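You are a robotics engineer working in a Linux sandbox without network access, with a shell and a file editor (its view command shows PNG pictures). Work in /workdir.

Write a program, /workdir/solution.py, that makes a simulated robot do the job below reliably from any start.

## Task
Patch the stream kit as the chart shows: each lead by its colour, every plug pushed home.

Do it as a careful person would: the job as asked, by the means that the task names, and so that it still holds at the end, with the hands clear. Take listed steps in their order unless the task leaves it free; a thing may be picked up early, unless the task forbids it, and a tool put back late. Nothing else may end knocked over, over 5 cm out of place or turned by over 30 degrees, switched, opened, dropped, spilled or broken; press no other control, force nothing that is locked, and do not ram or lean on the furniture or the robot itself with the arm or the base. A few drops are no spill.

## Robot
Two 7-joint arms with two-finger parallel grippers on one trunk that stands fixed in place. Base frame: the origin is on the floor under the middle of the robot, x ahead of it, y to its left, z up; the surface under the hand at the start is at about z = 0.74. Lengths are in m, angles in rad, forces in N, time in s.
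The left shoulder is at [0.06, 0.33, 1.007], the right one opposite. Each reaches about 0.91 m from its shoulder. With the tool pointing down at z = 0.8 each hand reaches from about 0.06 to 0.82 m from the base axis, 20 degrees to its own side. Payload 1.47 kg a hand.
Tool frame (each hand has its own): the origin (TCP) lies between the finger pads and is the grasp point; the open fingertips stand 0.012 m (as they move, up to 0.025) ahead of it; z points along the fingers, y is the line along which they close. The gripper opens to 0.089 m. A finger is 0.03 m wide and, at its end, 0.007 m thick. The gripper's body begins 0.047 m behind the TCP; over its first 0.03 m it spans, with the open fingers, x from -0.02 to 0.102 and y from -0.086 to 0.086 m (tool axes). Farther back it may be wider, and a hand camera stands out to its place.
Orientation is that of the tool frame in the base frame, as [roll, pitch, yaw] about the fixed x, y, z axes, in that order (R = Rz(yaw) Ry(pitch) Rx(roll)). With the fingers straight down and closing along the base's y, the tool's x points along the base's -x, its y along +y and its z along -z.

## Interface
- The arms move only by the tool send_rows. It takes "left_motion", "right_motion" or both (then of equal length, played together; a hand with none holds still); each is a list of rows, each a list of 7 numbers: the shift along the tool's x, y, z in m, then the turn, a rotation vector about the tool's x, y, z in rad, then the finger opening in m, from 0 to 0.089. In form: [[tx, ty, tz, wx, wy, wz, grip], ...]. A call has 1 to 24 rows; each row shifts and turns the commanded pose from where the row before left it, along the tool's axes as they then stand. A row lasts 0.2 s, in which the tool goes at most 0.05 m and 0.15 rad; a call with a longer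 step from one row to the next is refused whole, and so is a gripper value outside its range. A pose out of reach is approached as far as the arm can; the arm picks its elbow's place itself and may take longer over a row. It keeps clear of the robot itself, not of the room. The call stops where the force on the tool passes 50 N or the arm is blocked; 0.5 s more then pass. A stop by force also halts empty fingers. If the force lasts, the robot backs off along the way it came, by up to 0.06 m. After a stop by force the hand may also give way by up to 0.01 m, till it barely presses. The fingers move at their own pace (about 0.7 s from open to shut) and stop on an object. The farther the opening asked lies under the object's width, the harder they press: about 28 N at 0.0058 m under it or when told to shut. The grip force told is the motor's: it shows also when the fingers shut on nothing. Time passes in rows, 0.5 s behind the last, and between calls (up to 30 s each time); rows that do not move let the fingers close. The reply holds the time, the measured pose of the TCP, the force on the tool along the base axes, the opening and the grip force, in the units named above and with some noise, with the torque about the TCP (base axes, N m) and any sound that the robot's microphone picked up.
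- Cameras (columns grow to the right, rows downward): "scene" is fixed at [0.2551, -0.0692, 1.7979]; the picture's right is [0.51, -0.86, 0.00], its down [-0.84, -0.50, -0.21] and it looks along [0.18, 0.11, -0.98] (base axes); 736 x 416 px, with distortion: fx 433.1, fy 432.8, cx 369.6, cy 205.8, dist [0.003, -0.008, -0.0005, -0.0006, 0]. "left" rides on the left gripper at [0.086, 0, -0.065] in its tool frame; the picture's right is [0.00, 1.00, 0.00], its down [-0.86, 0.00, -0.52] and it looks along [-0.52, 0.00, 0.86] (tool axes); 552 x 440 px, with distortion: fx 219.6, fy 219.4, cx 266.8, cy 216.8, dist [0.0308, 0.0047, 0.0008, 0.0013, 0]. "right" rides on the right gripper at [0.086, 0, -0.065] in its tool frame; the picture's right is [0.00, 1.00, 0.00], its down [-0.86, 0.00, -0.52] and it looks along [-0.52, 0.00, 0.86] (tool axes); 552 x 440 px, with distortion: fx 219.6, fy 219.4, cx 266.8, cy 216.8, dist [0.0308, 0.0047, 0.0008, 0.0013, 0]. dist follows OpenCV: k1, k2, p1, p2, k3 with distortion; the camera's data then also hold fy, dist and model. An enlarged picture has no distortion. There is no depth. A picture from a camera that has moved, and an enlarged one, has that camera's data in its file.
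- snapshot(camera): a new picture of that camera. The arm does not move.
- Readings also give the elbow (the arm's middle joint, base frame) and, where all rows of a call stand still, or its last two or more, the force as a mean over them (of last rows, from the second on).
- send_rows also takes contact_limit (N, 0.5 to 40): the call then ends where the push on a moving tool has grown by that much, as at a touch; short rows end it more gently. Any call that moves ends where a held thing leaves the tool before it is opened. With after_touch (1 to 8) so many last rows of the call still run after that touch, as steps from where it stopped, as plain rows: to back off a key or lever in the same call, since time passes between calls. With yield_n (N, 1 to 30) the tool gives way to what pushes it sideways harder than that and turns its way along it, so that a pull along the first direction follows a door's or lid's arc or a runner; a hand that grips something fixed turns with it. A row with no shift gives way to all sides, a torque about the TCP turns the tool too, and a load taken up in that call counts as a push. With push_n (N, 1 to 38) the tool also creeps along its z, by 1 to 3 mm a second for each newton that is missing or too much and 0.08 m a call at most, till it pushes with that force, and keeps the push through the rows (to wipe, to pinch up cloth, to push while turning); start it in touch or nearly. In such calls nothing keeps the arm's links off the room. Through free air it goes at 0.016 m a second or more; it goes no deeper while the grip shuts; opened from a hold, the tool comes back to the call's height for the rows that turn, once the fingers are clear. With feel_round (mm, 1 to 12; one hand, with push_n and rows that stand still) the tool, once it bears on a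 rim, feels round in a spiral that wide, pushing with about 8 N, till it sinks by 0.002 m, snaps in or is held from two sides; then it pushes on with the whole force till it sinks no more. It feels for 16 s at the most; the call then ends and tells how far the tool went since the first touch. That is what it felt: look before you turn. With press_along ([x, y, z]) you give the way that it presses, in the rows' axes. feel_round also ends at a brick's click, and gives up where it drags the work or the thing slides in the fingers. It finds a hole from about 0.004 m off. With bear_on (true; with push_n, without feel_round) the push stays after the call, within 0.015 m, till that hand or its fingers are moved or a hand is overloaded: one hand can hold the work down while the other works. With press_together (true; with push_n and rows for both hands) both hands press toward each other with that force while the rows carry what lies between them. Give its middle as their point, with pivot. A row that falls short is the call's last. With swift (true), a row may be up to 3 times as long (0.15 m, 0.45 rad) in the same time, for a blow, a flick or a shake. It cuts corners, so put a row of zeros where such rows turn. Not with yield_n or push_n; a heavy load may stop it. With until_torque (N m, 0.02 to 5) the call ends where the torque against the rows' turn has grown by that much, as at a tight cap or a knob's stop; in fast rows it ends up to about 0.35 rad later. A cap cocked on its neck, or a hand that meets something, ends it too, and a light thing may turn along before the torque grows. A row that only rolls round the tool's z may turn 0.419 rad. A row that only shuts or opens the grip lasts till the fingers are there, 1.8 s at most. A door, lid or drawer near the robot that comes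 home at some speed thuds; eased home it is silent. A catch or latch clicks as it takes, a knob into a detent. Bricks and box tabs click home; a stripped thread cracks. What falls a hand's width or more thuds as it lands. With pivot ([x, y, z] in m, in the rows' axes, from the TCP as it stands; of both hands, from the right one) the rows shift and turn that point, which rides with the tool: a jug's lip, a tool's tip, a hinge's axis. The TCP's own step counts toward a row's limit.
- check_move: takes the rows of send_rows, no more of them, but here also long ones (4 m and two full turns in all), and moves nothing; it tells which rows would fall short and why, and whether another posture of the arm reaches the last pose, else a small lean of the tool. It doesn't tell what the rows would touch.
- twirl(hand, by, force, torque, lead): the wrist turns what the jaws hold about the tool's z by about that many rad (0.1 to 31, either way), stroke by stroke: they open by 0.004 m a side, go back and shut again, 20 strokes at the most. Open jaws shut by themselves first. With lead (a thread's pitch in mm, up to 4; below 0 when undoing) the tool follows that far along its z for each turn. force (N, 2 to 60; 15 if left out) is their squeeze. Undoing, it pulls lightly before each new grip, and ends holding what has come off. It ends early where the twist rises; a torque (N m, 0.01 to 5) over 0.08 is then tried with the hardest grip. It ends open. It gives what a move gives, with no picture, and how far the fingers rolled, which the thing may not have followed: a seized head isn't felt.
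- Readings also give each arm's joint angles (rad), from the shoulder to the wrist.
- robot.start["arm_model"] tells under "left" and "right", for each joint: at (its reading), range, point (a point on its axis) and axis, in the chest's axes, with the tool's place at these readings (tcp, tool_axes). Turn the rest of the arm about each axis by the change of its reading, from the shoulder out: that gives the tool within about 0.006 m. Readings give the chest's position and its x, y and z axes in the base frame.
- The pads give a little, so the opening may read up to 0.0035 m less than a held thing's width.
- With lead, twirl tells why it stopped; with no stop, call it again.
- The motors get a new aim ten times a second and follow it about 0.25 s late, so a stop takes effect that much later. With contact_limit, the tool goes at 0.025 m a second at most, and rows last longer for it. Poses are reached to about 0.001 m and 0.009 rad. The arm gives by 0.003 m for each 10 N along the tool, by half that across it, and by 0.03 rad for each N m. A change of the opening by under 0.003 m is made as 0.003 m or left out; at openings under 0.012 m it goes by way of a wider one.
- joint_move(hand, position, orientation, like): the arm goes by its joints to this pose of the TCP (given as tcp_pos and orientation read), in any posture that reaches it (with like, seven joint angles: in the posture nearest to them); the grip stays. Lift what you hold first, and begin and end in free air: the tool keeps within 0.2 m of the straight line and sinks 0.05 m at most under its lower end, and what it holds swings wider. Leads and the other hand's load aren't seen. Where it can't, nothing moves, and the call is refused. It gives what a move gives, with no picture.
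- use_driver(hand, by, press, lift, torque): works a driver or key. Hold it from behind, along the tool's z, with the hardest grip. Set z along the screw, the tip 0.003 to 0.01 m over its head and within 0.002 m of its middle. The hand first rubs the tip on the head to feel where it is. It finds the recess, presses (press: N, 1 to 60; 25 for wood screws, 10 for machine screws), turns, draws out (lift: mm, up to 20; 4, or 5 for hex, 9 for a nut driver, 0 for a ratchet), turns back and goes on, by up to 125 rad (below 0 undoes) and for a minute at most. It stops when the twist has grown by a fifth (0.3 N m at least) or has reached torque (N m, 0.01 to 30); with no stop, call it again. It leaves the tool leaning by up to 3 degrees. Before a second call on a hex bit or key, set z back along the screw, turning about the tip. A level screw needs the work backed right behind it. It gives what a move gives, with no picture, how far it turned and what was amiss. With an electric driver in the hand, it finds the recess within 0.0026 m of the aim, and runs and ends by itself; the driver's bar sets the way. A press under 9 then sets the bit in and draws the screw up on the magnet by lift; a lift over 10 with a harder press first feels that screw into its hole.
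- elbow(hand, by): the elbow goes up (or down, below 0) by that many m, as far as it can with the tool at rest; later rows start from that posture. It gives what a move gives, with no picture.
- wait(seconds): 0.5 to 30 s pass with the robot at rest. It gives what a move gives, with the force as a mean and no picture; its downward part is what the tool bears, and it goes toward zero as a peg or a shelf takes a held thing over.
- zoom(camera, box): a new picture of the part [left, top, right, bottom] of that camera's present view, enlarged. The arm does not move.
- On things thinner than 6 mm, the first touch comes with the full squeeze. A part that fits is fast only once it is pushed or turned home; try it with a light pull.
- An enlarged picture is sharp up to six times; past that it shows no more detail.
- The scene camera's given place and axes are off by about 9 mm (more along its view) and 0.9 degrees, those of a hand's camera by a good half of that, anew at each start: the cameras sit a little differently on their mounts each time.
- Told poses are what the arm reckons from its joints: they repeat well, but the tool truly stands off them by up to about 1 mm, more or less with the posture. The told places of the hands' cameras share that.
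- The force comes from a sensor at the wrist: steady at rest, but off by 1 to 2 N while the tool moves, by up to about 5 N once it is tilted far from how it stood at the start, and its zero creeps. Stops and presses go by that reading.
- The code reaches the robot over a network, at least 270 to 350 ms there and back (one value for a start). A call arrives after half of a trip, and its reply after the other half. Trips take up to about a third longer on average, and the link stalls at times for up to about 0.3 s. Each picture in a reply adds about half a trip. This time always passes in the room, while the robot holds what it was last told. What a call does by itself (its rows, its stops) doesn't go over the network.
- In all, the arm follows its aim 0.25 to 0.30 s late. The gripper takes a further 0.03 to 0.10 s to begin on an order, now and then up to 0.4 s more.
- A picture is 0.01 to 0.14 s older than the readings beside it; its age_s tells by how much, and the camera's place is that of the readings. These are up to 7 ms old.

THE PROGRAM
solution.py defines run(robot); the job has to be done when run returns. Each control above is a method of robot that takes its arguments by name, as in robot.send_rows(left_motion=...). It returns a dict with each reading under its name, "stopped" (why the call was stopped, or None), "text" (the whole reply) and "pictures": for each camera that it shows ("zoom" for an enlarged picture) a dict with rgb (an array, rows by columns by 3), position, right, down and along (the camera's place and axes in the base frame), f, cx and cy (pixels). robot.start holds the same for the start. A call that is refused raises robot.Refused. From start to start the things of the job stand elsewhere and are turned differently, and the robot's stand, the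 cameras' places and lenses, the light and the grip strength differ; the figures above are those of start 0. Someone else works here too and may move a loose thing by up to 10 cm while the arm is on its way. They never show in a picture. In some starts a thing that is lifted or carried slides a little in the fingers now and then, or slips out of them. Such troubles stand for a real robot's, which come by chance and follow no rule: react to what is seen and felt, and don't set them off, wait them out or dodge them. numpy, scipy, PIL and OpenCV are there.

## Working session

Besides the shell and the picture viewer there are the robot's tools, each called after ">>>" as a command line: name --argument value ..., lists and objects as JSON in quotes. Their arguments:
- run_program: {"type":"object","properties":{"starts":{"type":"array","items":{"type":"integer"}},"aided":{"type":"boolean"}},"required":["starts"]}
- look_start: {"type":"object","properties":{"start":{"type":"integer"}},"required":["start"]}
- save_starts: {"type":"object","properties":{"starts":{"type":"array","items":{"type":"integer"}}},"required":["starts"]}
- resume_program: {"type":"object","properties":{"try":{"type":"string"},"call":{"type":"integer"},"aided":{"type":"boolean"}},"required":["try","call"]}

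Start 0 reads:
t: 0.0
left_tcp_pos: [0.4292, 0.1741, 1.0564]
left_orientation: [3.14, 0.0, 3.14]
left_ft_force: [0.0, 0.0, 0.0]
left_moment: [0.0, 0.0, 0.0]
left_width: 0.0889
left_finger_force: 0.1
left_joint angles: [0.688, -0.276, -0.25, 2.059, -0.07, 1.351, -2.681]
left_elbow: [0.044, 0.3601, 1.3031]
right_tcp_pos: [0.436, -0.2981, 1.0373]
right_orientation: [3.14, 0.002, 3.141]
right_ft_force: [0.0, 0.0, 0.0]
right_moment: [0.0, 0.0, 0.0]
right_width: 0.0889
right_finger_force: 0.0
right_joint angles: [1.121, -0.557, -0.82, 2.166, -0.403, 1.391, -2.684]
right_elbow: [0.04, -0.4591, 1.275]
chest position: [0.0, 0.0001, 1.0071]
chest axes: [[1.0, -0.0002, 0.0], [0.0002, 1.0, 0.0], [0.0, 0.0, 1.0]]
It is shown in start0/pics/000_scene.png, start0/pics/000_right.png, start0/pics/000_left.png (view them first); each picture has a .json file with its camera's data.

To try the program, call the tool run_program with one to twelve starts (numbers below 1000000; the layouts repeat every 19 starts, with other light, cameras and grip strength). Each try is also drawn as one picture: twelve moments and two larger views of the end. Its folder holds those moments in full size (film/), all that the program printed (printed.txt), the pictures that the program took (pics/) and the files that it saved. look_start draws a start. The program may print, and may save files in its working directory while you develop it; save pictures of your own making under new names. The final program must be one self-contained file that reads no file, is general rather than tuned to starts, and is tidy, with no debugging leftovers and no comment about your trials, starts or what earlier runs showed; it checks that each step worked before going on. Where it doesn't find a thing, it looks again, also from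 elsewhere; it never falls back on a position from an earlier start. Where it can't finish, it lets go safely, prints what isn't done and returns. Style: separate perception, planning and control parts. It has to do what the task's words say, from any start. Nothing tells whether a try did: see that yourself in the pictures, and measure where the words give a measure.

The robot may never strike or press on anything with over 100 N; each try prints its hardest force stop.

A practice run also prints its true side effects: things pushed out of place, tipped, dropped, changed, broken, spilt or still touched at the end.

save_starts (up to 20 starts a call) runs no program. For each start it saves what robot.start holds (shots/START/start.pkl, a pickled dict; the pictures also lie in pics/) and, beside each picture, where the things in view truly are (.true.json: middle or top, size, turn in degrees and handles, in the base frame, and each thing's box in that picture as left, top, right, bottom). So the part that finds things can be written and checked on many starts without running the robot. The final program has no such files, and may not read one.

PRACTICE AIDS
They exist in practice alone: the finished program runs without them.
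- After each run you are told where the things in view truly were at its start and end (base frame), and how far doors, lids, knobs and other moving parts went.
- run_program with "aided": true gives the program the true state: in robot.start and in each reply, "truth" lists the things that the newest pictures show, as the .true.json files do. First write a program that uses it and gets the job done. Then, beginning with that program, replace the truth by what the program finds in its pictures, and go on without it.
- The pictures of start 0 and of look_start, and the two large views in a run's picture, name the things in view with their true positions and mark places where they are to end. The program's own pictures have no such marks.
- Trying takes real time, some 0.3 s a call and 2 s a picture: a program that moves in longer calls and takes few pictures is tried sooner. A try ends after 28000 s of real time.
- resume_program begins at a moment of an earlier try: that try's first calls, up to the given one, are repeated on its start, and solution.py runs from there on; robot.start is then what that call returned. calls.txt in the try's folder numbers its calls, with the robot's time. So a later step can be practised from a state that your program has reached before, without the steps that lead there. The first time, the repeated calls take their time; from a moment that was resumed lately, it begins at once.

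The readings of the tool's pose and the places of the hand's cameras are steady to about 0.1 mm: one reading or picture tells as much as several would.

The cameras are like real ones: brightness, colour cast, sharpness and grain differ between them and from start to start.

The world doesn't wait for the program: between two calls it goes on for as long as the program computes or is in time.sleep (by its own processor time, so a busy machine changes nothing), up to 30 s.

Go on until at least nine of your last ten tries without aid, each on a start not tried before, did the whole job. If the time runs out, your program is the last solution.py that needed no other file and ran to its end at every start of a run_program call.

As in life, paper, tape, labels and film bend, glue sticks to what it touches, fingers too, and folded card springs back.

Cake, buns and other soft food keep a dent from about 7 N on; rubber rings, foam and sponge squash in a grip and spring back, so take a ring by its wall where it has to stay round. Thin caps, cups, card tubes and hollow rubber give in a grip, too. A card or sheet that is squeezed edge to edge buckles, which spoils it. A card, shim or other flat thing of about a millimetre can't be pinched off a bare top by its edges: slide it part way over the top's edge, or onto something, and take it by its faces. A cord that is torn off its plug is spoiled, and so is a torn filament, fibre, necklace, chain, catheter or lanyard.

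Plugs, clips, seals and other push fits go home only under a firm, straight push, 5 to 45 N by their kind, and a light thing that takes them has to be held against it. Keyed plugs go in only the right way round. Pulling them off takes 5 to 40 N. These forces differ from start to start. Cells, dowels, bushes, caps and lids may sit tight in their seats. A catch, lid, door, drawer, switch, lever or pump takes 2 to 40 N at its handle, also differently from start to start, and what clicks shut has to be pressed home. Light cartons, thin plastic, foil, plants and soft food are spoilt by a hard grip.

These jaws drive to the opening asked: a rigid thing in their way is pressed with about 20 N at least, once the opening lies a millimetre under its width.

```bash
cd /workdir; ls -laR . | head -50; cat start0/pics/*.json; nproc; free -g; python3 -V; pip list 2>/dev/null
```

```text
.:
total 16
drwxr-xr-x  4 agent agent 4096 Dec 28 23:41 .
drwxr-xr-x 22 root  root  4096 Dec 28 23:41 ..
drwxr-xr-x  2 agent agent 4096 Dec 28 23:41 pics
drwxr-xr-x  3 agent agent 4096 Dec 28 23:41 start0

./pics:
total 8
drwxr-xr-x 2 agent agent 4096 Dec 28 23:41 .
drwxr-xr-x 4 agent agent 4096 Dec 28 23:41 ..

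./start0:
total 12
drwxr-xr-x 3 agent agent 4096 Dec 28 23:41 .
drwxr-xr-x 4 agent agent 4096 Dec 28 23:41 ..
drwxr-xr-x 2 agent agent 4096 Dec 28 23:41 pics

./start0/pics:
total 1212
drwxr-xr-x 2 agent agent   4096 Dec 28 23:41 .
drwxr-xr-x 3 agent agent   4096 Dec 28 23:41 ..
-rw-r--r-- 1 agent agent    271 Jan  1  1970 000_left.json
-rw-r--r-- 1 agent agent 371928 Jan  1  1970 000_left.png
-rw-r--r-- 1 agent agent    273 Jan  1  1970 000_right.json
-rw-r--r-- 1 agent agent 377685 Jan  1  1970 000_right.png
-rw-r--r-- 1 agent agent    276 Jan  1  1970 000_scene.json
-rw-r--r-- 1 agent agent 463844 Jan  1  1970 000_scene.png
{"position": [0.3421, 0.1754, 1.1207], "right": [0.0013, 1.0, 0.0031], "down": [0.8563, -0.0027, 0.5165], "along": [0.5165, 0.002, -0.8563], "f": 219.6, "cx": 266.8, "cy": 216.8, "fy": 219.4, "dist": [0.0308, 0.0047, 0.0008, 0.0013, 0], "model": "radial", "age_s": 0.121}{"position": [0.3493, -0.2983, 1.1018], "right": [0.0002, 1.0, 0.0027], "down": [0.8552, -0.0015, 0.5182], "along": [0.5182, 0.0022, -0.8552], "f": 219.6, "cx": 266.8, "cy": 216.8, "fy": 219.4, "dist": [0.0308, 0.0047, 0.0008, 0.0013, 0], "model": "radial", "age_s": 0.121}{"position": [0.2551, -0.0692, 1.7979], "right": [0.508, -0.8613, 0.0], "down": [-0.8417, -0.4964, -0.2123], "along": [0.1828, 0.1078, -0.9772], "f": 433.1, "cx": 369.6, "cy": 205.8, "fy": 432.8, "dist": [0.003, -0.008, -0.0005, -0.0006, 0], "model": "radial", "age_s": 0.122}2
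               total        used        free      shared  buff/cache   available
Mem:               3           0           3           0           0           3
Swap:              0           0           0
Python 3.13.15
```

View /workdir/start0/pics/000_scene.png

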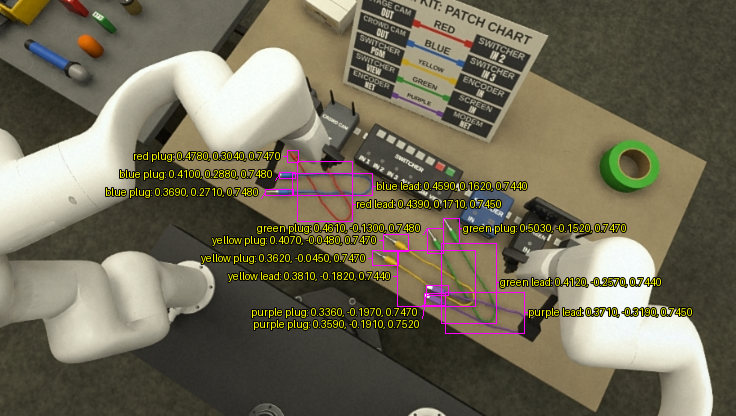

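View /workdir/start0/pics/000_right.png

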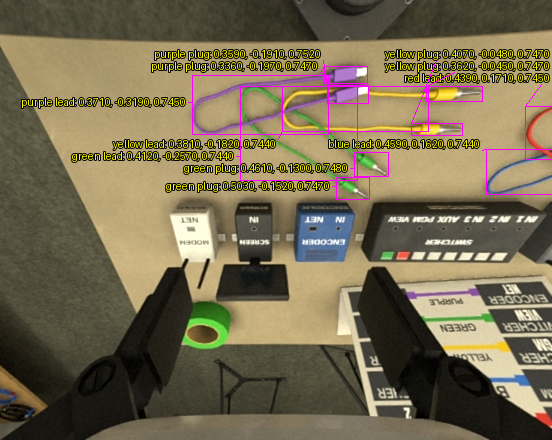

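View /workdir/start0/pics/000_left.png

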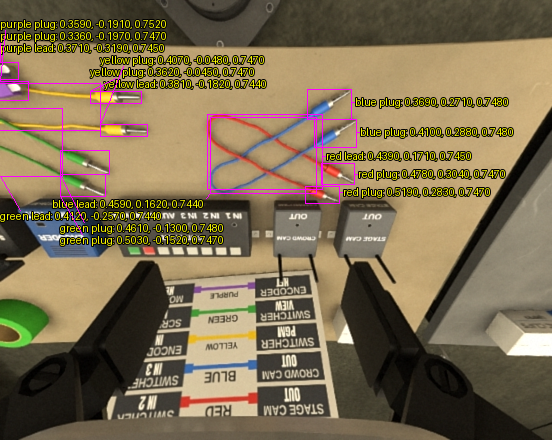

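>>> save_starts --starts '[0,1,2,3,4,5,6,7,8,9,10,11,12,13,14,15,16,17,18]'

```text
shots/0: start.pkl, pics/000_scene.true.json, pics/000_right.true.json, pics/000_left.true.json
shots/1: start.pkl, pics/000_scene.true.json, pics/000_right.true.json, pics/000_left.true.json
shots/2: start.pkl, pics/000_scene.true.json, pics/000_right.true.json, pics/000_left.true.json
shots/3: start.pkl, pics/000_scene.true.json, pics/000_right.true.json, pics/000_left.true.json
shots/4: start.pkl, pics/000_scene.true.json, pics/000_right.true.json, pics/000_left.true.json
shots/5: start.pkl, pics/000_scene.true.json, pics/000_right.true.json, pics/000_left.true.json
shots/6: start.pkl, pics/000_scene.true.json, pics/000_right.true.json, pics/000_left.true.json
shots/7: start.pkl, pics/000_scene.true.json, pics/000_right.true.json, pics/000_left.true.json
shots/8: start.pkl, pics/000_scene.true.json, pics/000_right.true.json, pics/000_left.true.json
shots/9: start.pkl, pics/000_scene.true.json, pics/000_right.true.json, pics/000_left.true.json
shots/10: start.pkl, pics/000_scene.true.json, pics/000_right.true.json, pics/000_left.true.json
shots/11: start.pkl, pics/000_scene.true.json, pics/000_right.true.json, pics/000_left.true.json
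shots/12: start.pkl, pics/000_scene.true.json, pics/000_right.true.json, pics/000_left.true.json
shots/13: start.pkl, pics/000_scene.true.json, pics/000_right.true.json, pics/000_left.true.json
shots/14: start.pkl, pics/000_scene.true.json, pics/000_right.true.json, pics/000_left.true.json
shots/15: start.pkl, pics/000_scene.true.json, pics/000_right.true.json, pics/000_left.true.json
shots/16: start.pkl, pics/000_scene.true.json, pics/000_right.true.json, pics/000_left.true.json
shots/17: start.pkl, pics/000_scene.true.json, pics/000_right.true.json, pics/000_left.true.json
shots/18: start.pkl, pics/000_scene.true.json, pics/000_right.true.json, pics/000_left.true.json
```

```bash
cd /workdir; ls -la shots/0 shots/0/pics; cat shots/0/pics/000_scene.true.json; python3 -c "
import pickle
s=pickle.load(open('shots/0/start.pkl','rb'))
for k,v in s.items():
    if k=='pictures':
        for c,p in v.items(): print(c,{a:(b.shape if a=='rgb' else b) for a,b in p.items()})
    else: print(k,v)
"; python3 -c "
import numpy,scipy,PIL,cv2
print(numpy.__version__,scipy.__version__,PIL.__version__,cv2.__version__)
"; python3 -c "help('modules')" 2>/dev/null | tail -100; fc-list | head -30; which gcc g++ tesseract
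```

```text
shots/0:
total 2340
drwxr-xr-x  3 agent agent    4096 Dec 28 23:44 .
drwxr-xr-x 21 agent agent    4096 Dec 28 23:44 ..
drwxr-xr-x  2 agent agent    4096 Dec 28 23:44 pics
-rw-r--r--  1 agent agent 2380760 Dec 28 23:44 start.pkl

shots/0/pics:
total 1208
drwxr-xr-x 2 agent agent   4096 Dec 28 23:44 .
drwxr-xr-x 3 agent agent   4096 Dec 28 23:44 ..
-rw-r--r-- 1 agent agent    271 Jan  1  1970 000_left.json
-rw-r--r-- 1 agent agent 361042 Jan  1  1970 000_left.png
-rw-r--r-- 1 agent agent   2777 Jan  1  1970 000_left.true.json
-rw-r--r-- 1 agent agent    273 Jan  1  1970 000_right.json
-rw-r--r-- 1 agent agent 379111 Jan  1  1970 000_right.png
-rw-r--r-- 1 agent agent   2668 Jan  1  1970 000_right.true.json
-rw-r--r-- 1 agent agent    276 Jan  1  1970 000_scene.json
-rw-r--r-- 1 agent agent 458698 Jan  1  1970 000_scene.png
-rw-r--r-- 1 agent agent   2762 Jan  1  1970 000_scene.true.json
{"time_s": 0.0, "things": [{"name": "red lead", "centre": [0.439, 0.171, 0.745], "corners": [[0.506, 0.253, 0.747], [0.463, 0.275, 0.747], [0.386, 0.099, 0.742], [0.412, 0.084, 0.746]], "top_z": 0.748, "box": [297, 161, 352, 221]}, {"name": "red plug", "centre": [0.478, 0.304, 0.747], "size": [0.015, 0.015, 0.07], "yaw": -26.0, "tilt": 90, "foot_top_z": [0.739, 0.756], "box": [287, 150, 298, 162]}, {"name": "red plug", "centre": [0.519, 0.283, 0.747], "size": [0.015, 0.015, 0.07], "yaw": -24.0, "tilt": 90, "foot_top_z": [0.739, 0.756]}, {"name": "blue lead", "centre": [0.459, 0.162, 0.744], "corners": [[0.515, 0.09, 0.742], [0.428, 0.26, 0.749], [0.386, 0.243, 0.749], [0.487, 0.077, 0.742]], "top_z": 0.749, "box": [292, 173, 372, 195]}, {"name": "blue plug", "centre": [0.369, 0.271, 0.748], "size": [0.015, 0.015, 0.07], "yaw": -57.0, "tilt": 88, "foot_top_z": [0.739, 0.756], "box":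 [265, 189, 293, 195]}, {"name": "blue plug", "centre": [0.41, 0.288, 0.748], "size": [0.015, 0.015, 0.07], "yaw": -62.0, "tilt": 87, "foot_top_z": [0.739, 0.757], "box": [279, 172, 295, 178]}, {"name": "yellow lead", "centre": [0.381, -0.182, 0.744], "corners": [[0.406, -0.081, 0.747], [0.362, -0.078, 0.747], [0.362, -0.268, 0.747], [0.392, -0.275, 0.744]], "top_z": 0.747, "box": [397, 250, 475, 306]}, {"name": "yellow plug", "centre": [0.362, -0.045, 0.747], "size": [0.015, 0.015, 0.07], "yaw": 180.0, "tilt": 90, "foot_top_z": [0.739, 0.756], "box": [372, 250, 398, 265]}, {"name": "yellow plug", "centre": [0.407, -0.048, 0.747], "size": [0.015, 0.015, 0.07], "yaw": 177.0, "tilt": 90, "foot_top_z": [0.739, 0.756], "box": [383, 234, 408, 251]}, {"name": "green lead", "centre": [0.412, -0.257, 0.744], "corners": [[0.486, -0.18, 0.747], [0.444, -0.158, 0.748], [0.351, -0.323, 0.742], [0.381, -0.338, 0.742]], "top_z": 0.748, "box": [441, 243, 496, 323]}, {"name": "green plug", "centre": [0.461, -0.13, 0.748], "size": [0.015, 0.015, 0.07], "yaw": 162.0, "tilt": 89, "foot_top_z": [0.739, 0.757], "box": [427, 228, 443, 253]}, {"name": "green plug", "centre": [0.503, -0.152, 0.747], "size": [0.015, 0.015, 0.07], "yaw": 3.0, "tilt": 90, "foot_top_z": [0.74, 0.755], "box": [443, 218, 459, 243]}, {"name": "purple lead", "centre": [0.371, -0.319, 0.745], "corners": [[0.408, -0.4, 0.743], [0.364, -0.215, 0.753], [0.338, -0.221, 0.747], [0.374, -0.407, 0.742]], "top_z": 0.753, "box": [445, 292, 524, 333]}, {"name": "purple plug", "centre": [0.336, -0.197, 0.747], "size": [0.015, 0.015, 0.053], "yaw": -6.0, "tilt": 90, "foot_top_z": [0.74, 0.755], "box": [424, 293, 445, 305]}, {"name": "purple plug", "centre": [0.359, -0.191, 0.752], "size": [0.015, 0.015, 0.053], "yaw": -100.0, "tilt":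 88, "foot_top_z": [0.744, 0.761], "box": [426, 285, 448, 295]}]}stopped None
text t: 0.0
left_tcp_pos: [0.4292, 0.1741, 1.0564]
left_orientation: [3.14, 0.0, 3.14]
left_ft_force: [0.0, 0.0, 0.0]
left_moment: [0.0, 0.0, 0.0]
left_width: 0.0889
left_finger_force: 0.1
left_joint angles: [0.688, -0.276, -0.25, 2.059, -0.07, 1.351, -2.681]
left_elbow: [0.044, 0.3601, 1.3031]
right_tcp_pos: [0.436, -0.2981, 1.0373]
right_orientation: [3.14, 0.002, 3.141]
right_ft_force: [0.0, 0.0, 0.0]
right_moment: [0.0, 0.0, 0.0]
right_width: 0.0889
right_finger_force: 0.0
right_joint angles: [1.121, -0.557, -0.82, 2.166, -0.403, 1.391, -2.684]
right_elbow: [0.04, -0.4591, 1.275]
chest position: [0.0, 0.0001, 1.0071]
chest axes: [[1.0, -0.0002, 0.0], [0.0002, 1.0, 0.0], [0.0, 0.0, 1.0]]
t 0.0
left_tcp_pos [0.4292, 0.1741, 1.0564]
left_orientation [3.14, 0.0, 3.14]
left_ft_force [0.0, 0.0, 0.0]
left_moment [0.0, 0.0, 0.0]
left_width 0.0889
left_finger_force 0.1
left_joint angles [0.688, -0.276, -0.25, 2.059, -0.07, 1.351, -2.681]
left_elbow [0.044, 0.3601, 1.3031]
right_tcp_pos [0.436, -0.2981, 1.0373]
right_orientation [3.14, 0.002, 3.141]
right_ft_force [0.0, 0.0, 0.0]
right_moment [0.0, 0.0, 0.0]
right_width 0.0889
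right_finger_force 0.0
right_joint angles [1.121, -0.557, -0.82, 2.166, -0.403, 1.391, -2.684]
right_elbow [0.04, -0.4591, 1.275]
chest position [0.0, 0.0001, 1.0071]
chest axes [[1.0, -0.0002, 0.0], [0.0002, 1.0, 0.0], [0.0, 0.0, 1.0]]
scene {'position': array([ 0.2551, -0.0692,  1.7979]), 'right': array([ 0.508 , -0.8613,  0.    ]), 'down': array([-0.8417, -0.4964, -0.2123]), 'along': array([ 0.1828,  0.1078, -0.9772]), 'f': 433.1, 'cx': 369.6, 'cy': 205.8, 'fy': 432.8, 'dist': array([ 0.003 , -0.008 , -0.0005, -0.0006,  0.    ]), 'model': 'radial', 'age_s': 0.122, 'rgb': (416, 736, 3)}
right {'position': array([ 0.3493, -0.2983,  1.1018]), 'right': array([2.0e-04, 1.0e+00, 2.7e-03]), 'down': array([ 0.8552, -0.0015,  0.5182]), 'along': array([ 0.5182,  0.0022, -0.8552]), 'f': 219.6, 'cx': 266.8, 'cy': 216.8, 'fy': 219.4, 'dist': array([0.0308, 0.0047, 0.0008, 0.0013, 0.    ]), 'model': 'radial', 'age_s': 0.121, 'rgb': (440, 552, 3)}
left {'position': array([0.3421, 0.1754, 1.1207]), 'right': array([0.0013, 1.    , 0.0031]), 'down': array([ 0.8563, -0.0027,  0.5165]), 'along': array([ 0.5165,  0.002 , -0.8563]), 'f': 219.6, 'cx': 266.8, 'cy': 216.8, 'fy': 219.4, 'dist': array([0.0308, 0.0047, 0.0008, 0.0013, 0.    ]), 'model': 'radial', 'age_s': 0.121, 'rgb': (440, 552, 3)}
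arm_model {'left': {'at': [0.68714, -0.27576, -0.24941, 2.05949, -0.06964, 1.35141, -2.681], 'range': [[-3.05433, 3.05433], [-2.02458, 2.05949], [-3.05433, 3.05433], [-0.05236, 3.15905], [-3.05433, 3.05433], [-1.65806, 3.10669], [-3.05433, 3.05433]], 'point': [[0.06, 0.33, 0.0], [0.06, 0.33, 0.0], [-0.0017, 0.3806, 0.2819], [0.0444, 0.3596, 0.2958], [0.3611, 0.2079, 0.2963], [0.3611, 0.2079, 0.2963], [0.4291, 0.1741, 0.1992]], 'axis': [[0.0, 0.0, -1.0], [0.6343, 0.7731, 0.0], [0.2105, -0.1727, -0.9622], [0.431, 0.8998, -0.0672], [-0.8736, 0.4348, 0.2188], [0.4457, 0.8952, 0.0007], [0.0008, -0.0012, 1.0]], 'slides': [False, False, False, False, False, False, False], 'tcp': [0.4289, 0.1743, 0.0494], 'tool_axes': [[-1.0, 0.0014, 0.0008], [0.0014, 1.0, 0.0012], [-0.0008, 0.0012, -1.0]]}, 'right': {'at': [1.12068, -0.55746, -0.82083, 2.16613, -0.40387, 1.39103, -2.68379], 'range': [[-3.05433, 3.05433], [-2.02458, 2.05949], [-3.05433, 3.05433], [-0.05236, 3.15905], [-3.05433, 3.05433], [-1.65806, 3.10669], [-3.05433, 3.05433]], 'point': [[0.06, -0.33, 0.0], [0.06, -0.33, 0.0], [-0.0074, -0.4696, 0.2486], [0.0404, -0.4589, 0.2676], [0.3676, -0.3318, 0.2769], [0.3676, -0.3318, 0.2769], [0.4359, -0.2981, 0.18]], 'axis': [[0.0, 0.0, 1.0], [-0.9004, 0.435, 0.0], [-0.2301, -0.4763, 0.8486], [-0.3436, 0.8557, 0.3871], [0.8829, 0.4348, -0.1774], [-0.4417, 0.8971, 0.0003], [0.0012, 0.0009, -1.0]], 'slides': [False, False, False, False, False, False, False], 'tcp': [0.436, -0.298, 0.0302], 'tool_axes': [[-1.0, 0.0004, -0.0012], [0.0003, 1.0, 0.0009], [0.0012, 0.0009, -1.0]]}}
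2.3.5 1.16.1 12.3.0 4.12.0

Please wait a moment while I gather a list of all available modules...

OpenGL              _stat               fcntl               readline
PIL                 _statistics         filecmp             reprlib
__future__          _string             fileinput           resource
__hello__           _strptime           fnmatch             rlcompleter
__phello__          _struct             fractions           robot_link
_abc                _suggestions        fsspec              runpy
_aix_support        _symtable           ftplib              sched
_android_support    _sysconfig          functools           scipy
_apple_support      _sysconfigdata__linux_x86_64-linux-gnu gc                  secrets
_ast                _testbuffer         genericpath         select
_asyncio            _testcapi           getopt              selectors
_bisect             _testclinic         getpass             shelve
_blake2             _testclinic_limited gettext             shlex
_bz2                _testexternalinspection glfw                shutil
_codecs             _testimportmultiple glob                signal
_codecs_cn          _testinternalcapi   graphlib            site
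_codecs_hk          _testlimitedcapi    grp                 smtplib
_codecs_iso2022     _testmultiphase     gzip                socket
_codecs_jp          _testsinglephase    hashlib             socketserver
_codecs_kr          _thread             heapq               sqlite3
_codecs_tw          _threading_local    hmac                sre_compile
_collections        _tokenize           html                sre_constants
_collections_abc    _tracemalloc        http                sre_parse
_colorize           _typing             idlelib             ssl
_compat_pickle      _uuid               imaplib             stat
_compression        _warnings           importlib           statistics
_contextvars        _weakref            importlib_resources string
_csv                _weakrefset         inspect             stringprep
_ctypes             _xxtestfuzz         io                  struct
_ctypes_test        _zoneinfo           ipaddress           subprocess
_curses             abc                 itertools           symtable
_curses_panel       absl                json                sys
_datetime           antigravity         keyword             sysconfig
_dbm                argparse            linecache           syslog
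_decimal            array               locale              tabnanny
_elementtree        ast                 logging             tarfile
_functools          asyncio             lzma                tempfile
_gdbm               atexit              mailbox             termios
_hashlib            base64              marshal             test
_heapq              bdb                 math                textwrap
_imp                binascii            mimetypes           this
_interpchannels     bisect              mmap                threading
_interpqueues       builtins            modulefinder        time
_interpreters       bz2                 mujoco              timeit
_io                 cProfile            multiprocessing     tkinter
_ios_support        calendar            netrc               token
_json               cmath               ntpath              tokenize
_locale             cmd                 nturl2path          tomllib
_lsprof             code                numbers             trace
_lzma               codecs              numpy               traceback
_markupbase         codeop              opcode              tracemalloc
_md5                collections         operator            tty
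_multibytecodec     colorsys            optparse            turtle
_multiprocessing    compileall          os                  turtledemo
_opcode             concurrent          pathlib             types
_opcode_metadata    configparser        pdb                 typing
_operator           contextlib          pickle              typing_extensions
_osx_support        contextvars         pickletools         unicodedata
_pickle             copy                pkgutil             unittest
_posixshmem         copyreg             platform            urllib
_posixsubprocess    csv                 plistlib            uuid
_py_abc             ctypes              poplib              venv
_pydatetime         curses              posix               warnings
_pydecimal          cv2                 posixpath           wave
_pyio               dataclasses         pprint              weakref
_pylong             datetime            profile             webbrowser
_pyrepl             dbm                 pstats              wsgiref
_queue              decimal             pty                 xml
_random             difflib             pwd                 xmlrpc
_sha1               dis                 py_compile          xxlimited
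_sha2               doctest             pyclbr              xxlimited_35
_sha3               email               pydoc               xxsubtype
_signal             encodings           pydoc_data          zipapp
_sitebuiltins       ensurepip           pyexpat             zipfile
_socket             enum                queue               zipimport
_sqlite3            errno               quopri              zipp
_sre                etils               random              zlib
_ssl                faulthandler        re                  zoneinfo

Enter any module name to get more help.  Or, type "modules spam" to search
for modules whose name or summary contain the string "spam".
bash: fc-list: command not found
which: no gcc in (/usr/local/sbin:/usr/local/bin:/usr/sbin:/usr/bin:/sbin:/bin)
which: no g++ in (/usr/local/sbin:/usr/local/bin:/usr/sbin:/usr/bin:/sbin:/bin)
which: no tesseract in (/usr/local/sbin:/usr/local/bin:/usr/sbin:/usr/bin:/sbin:/bin)
```

```bash
cd /workdir; mkdir -p dev v; cat > dev/mont.py <<'E'
import sys,cv2,numpy as np
def mont(ims,cols,scale=1.0):
    h=max(i.shape[0] for i in ims); w=max(i.shape[1] for i in ims)
    rows=(len(ims)+cols-1)//cols
    M=np.zeros((rows*h,cols*w,3),np.uint8)
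    for k,i in enumerate(ims):
        if i.ndim==2: i=np.dstack([i]*3)
        M[k//cols*h:k//cols*h+i.shape[0],k%cols*w:k%cols*w+i.shape[1]]=i
    if scale!=1: M=cv2.resize(M,None,fx=scale,fy=scale,interpolation=cv2.INTER_AREA if scale<1 else cv2.INTER_CUBIC)
    return M
if __name__=='__main__':
    out=sys.argv[1]; cols=int(sys.argv[2]); sc=float(sys.argv[3])
    cv2.imwrite(out,mont([cv2.imread(f) for f in sys.argv[4:]],cols,sc))
E
python3 dev/mont.py v/a.png 2 1 shots/{1,2,3,4,5,6}/pics/000_scene.png
python3 dev/mont.py v/b.png 2 1 shots/{7,8,9,10,11,12}/pics/000_scene.png
python3 dev/mont.py v/c.png 2 1 shots/{13,14,15,16,17,18}/pics/000_scene.png
```

```text
(no output)
```

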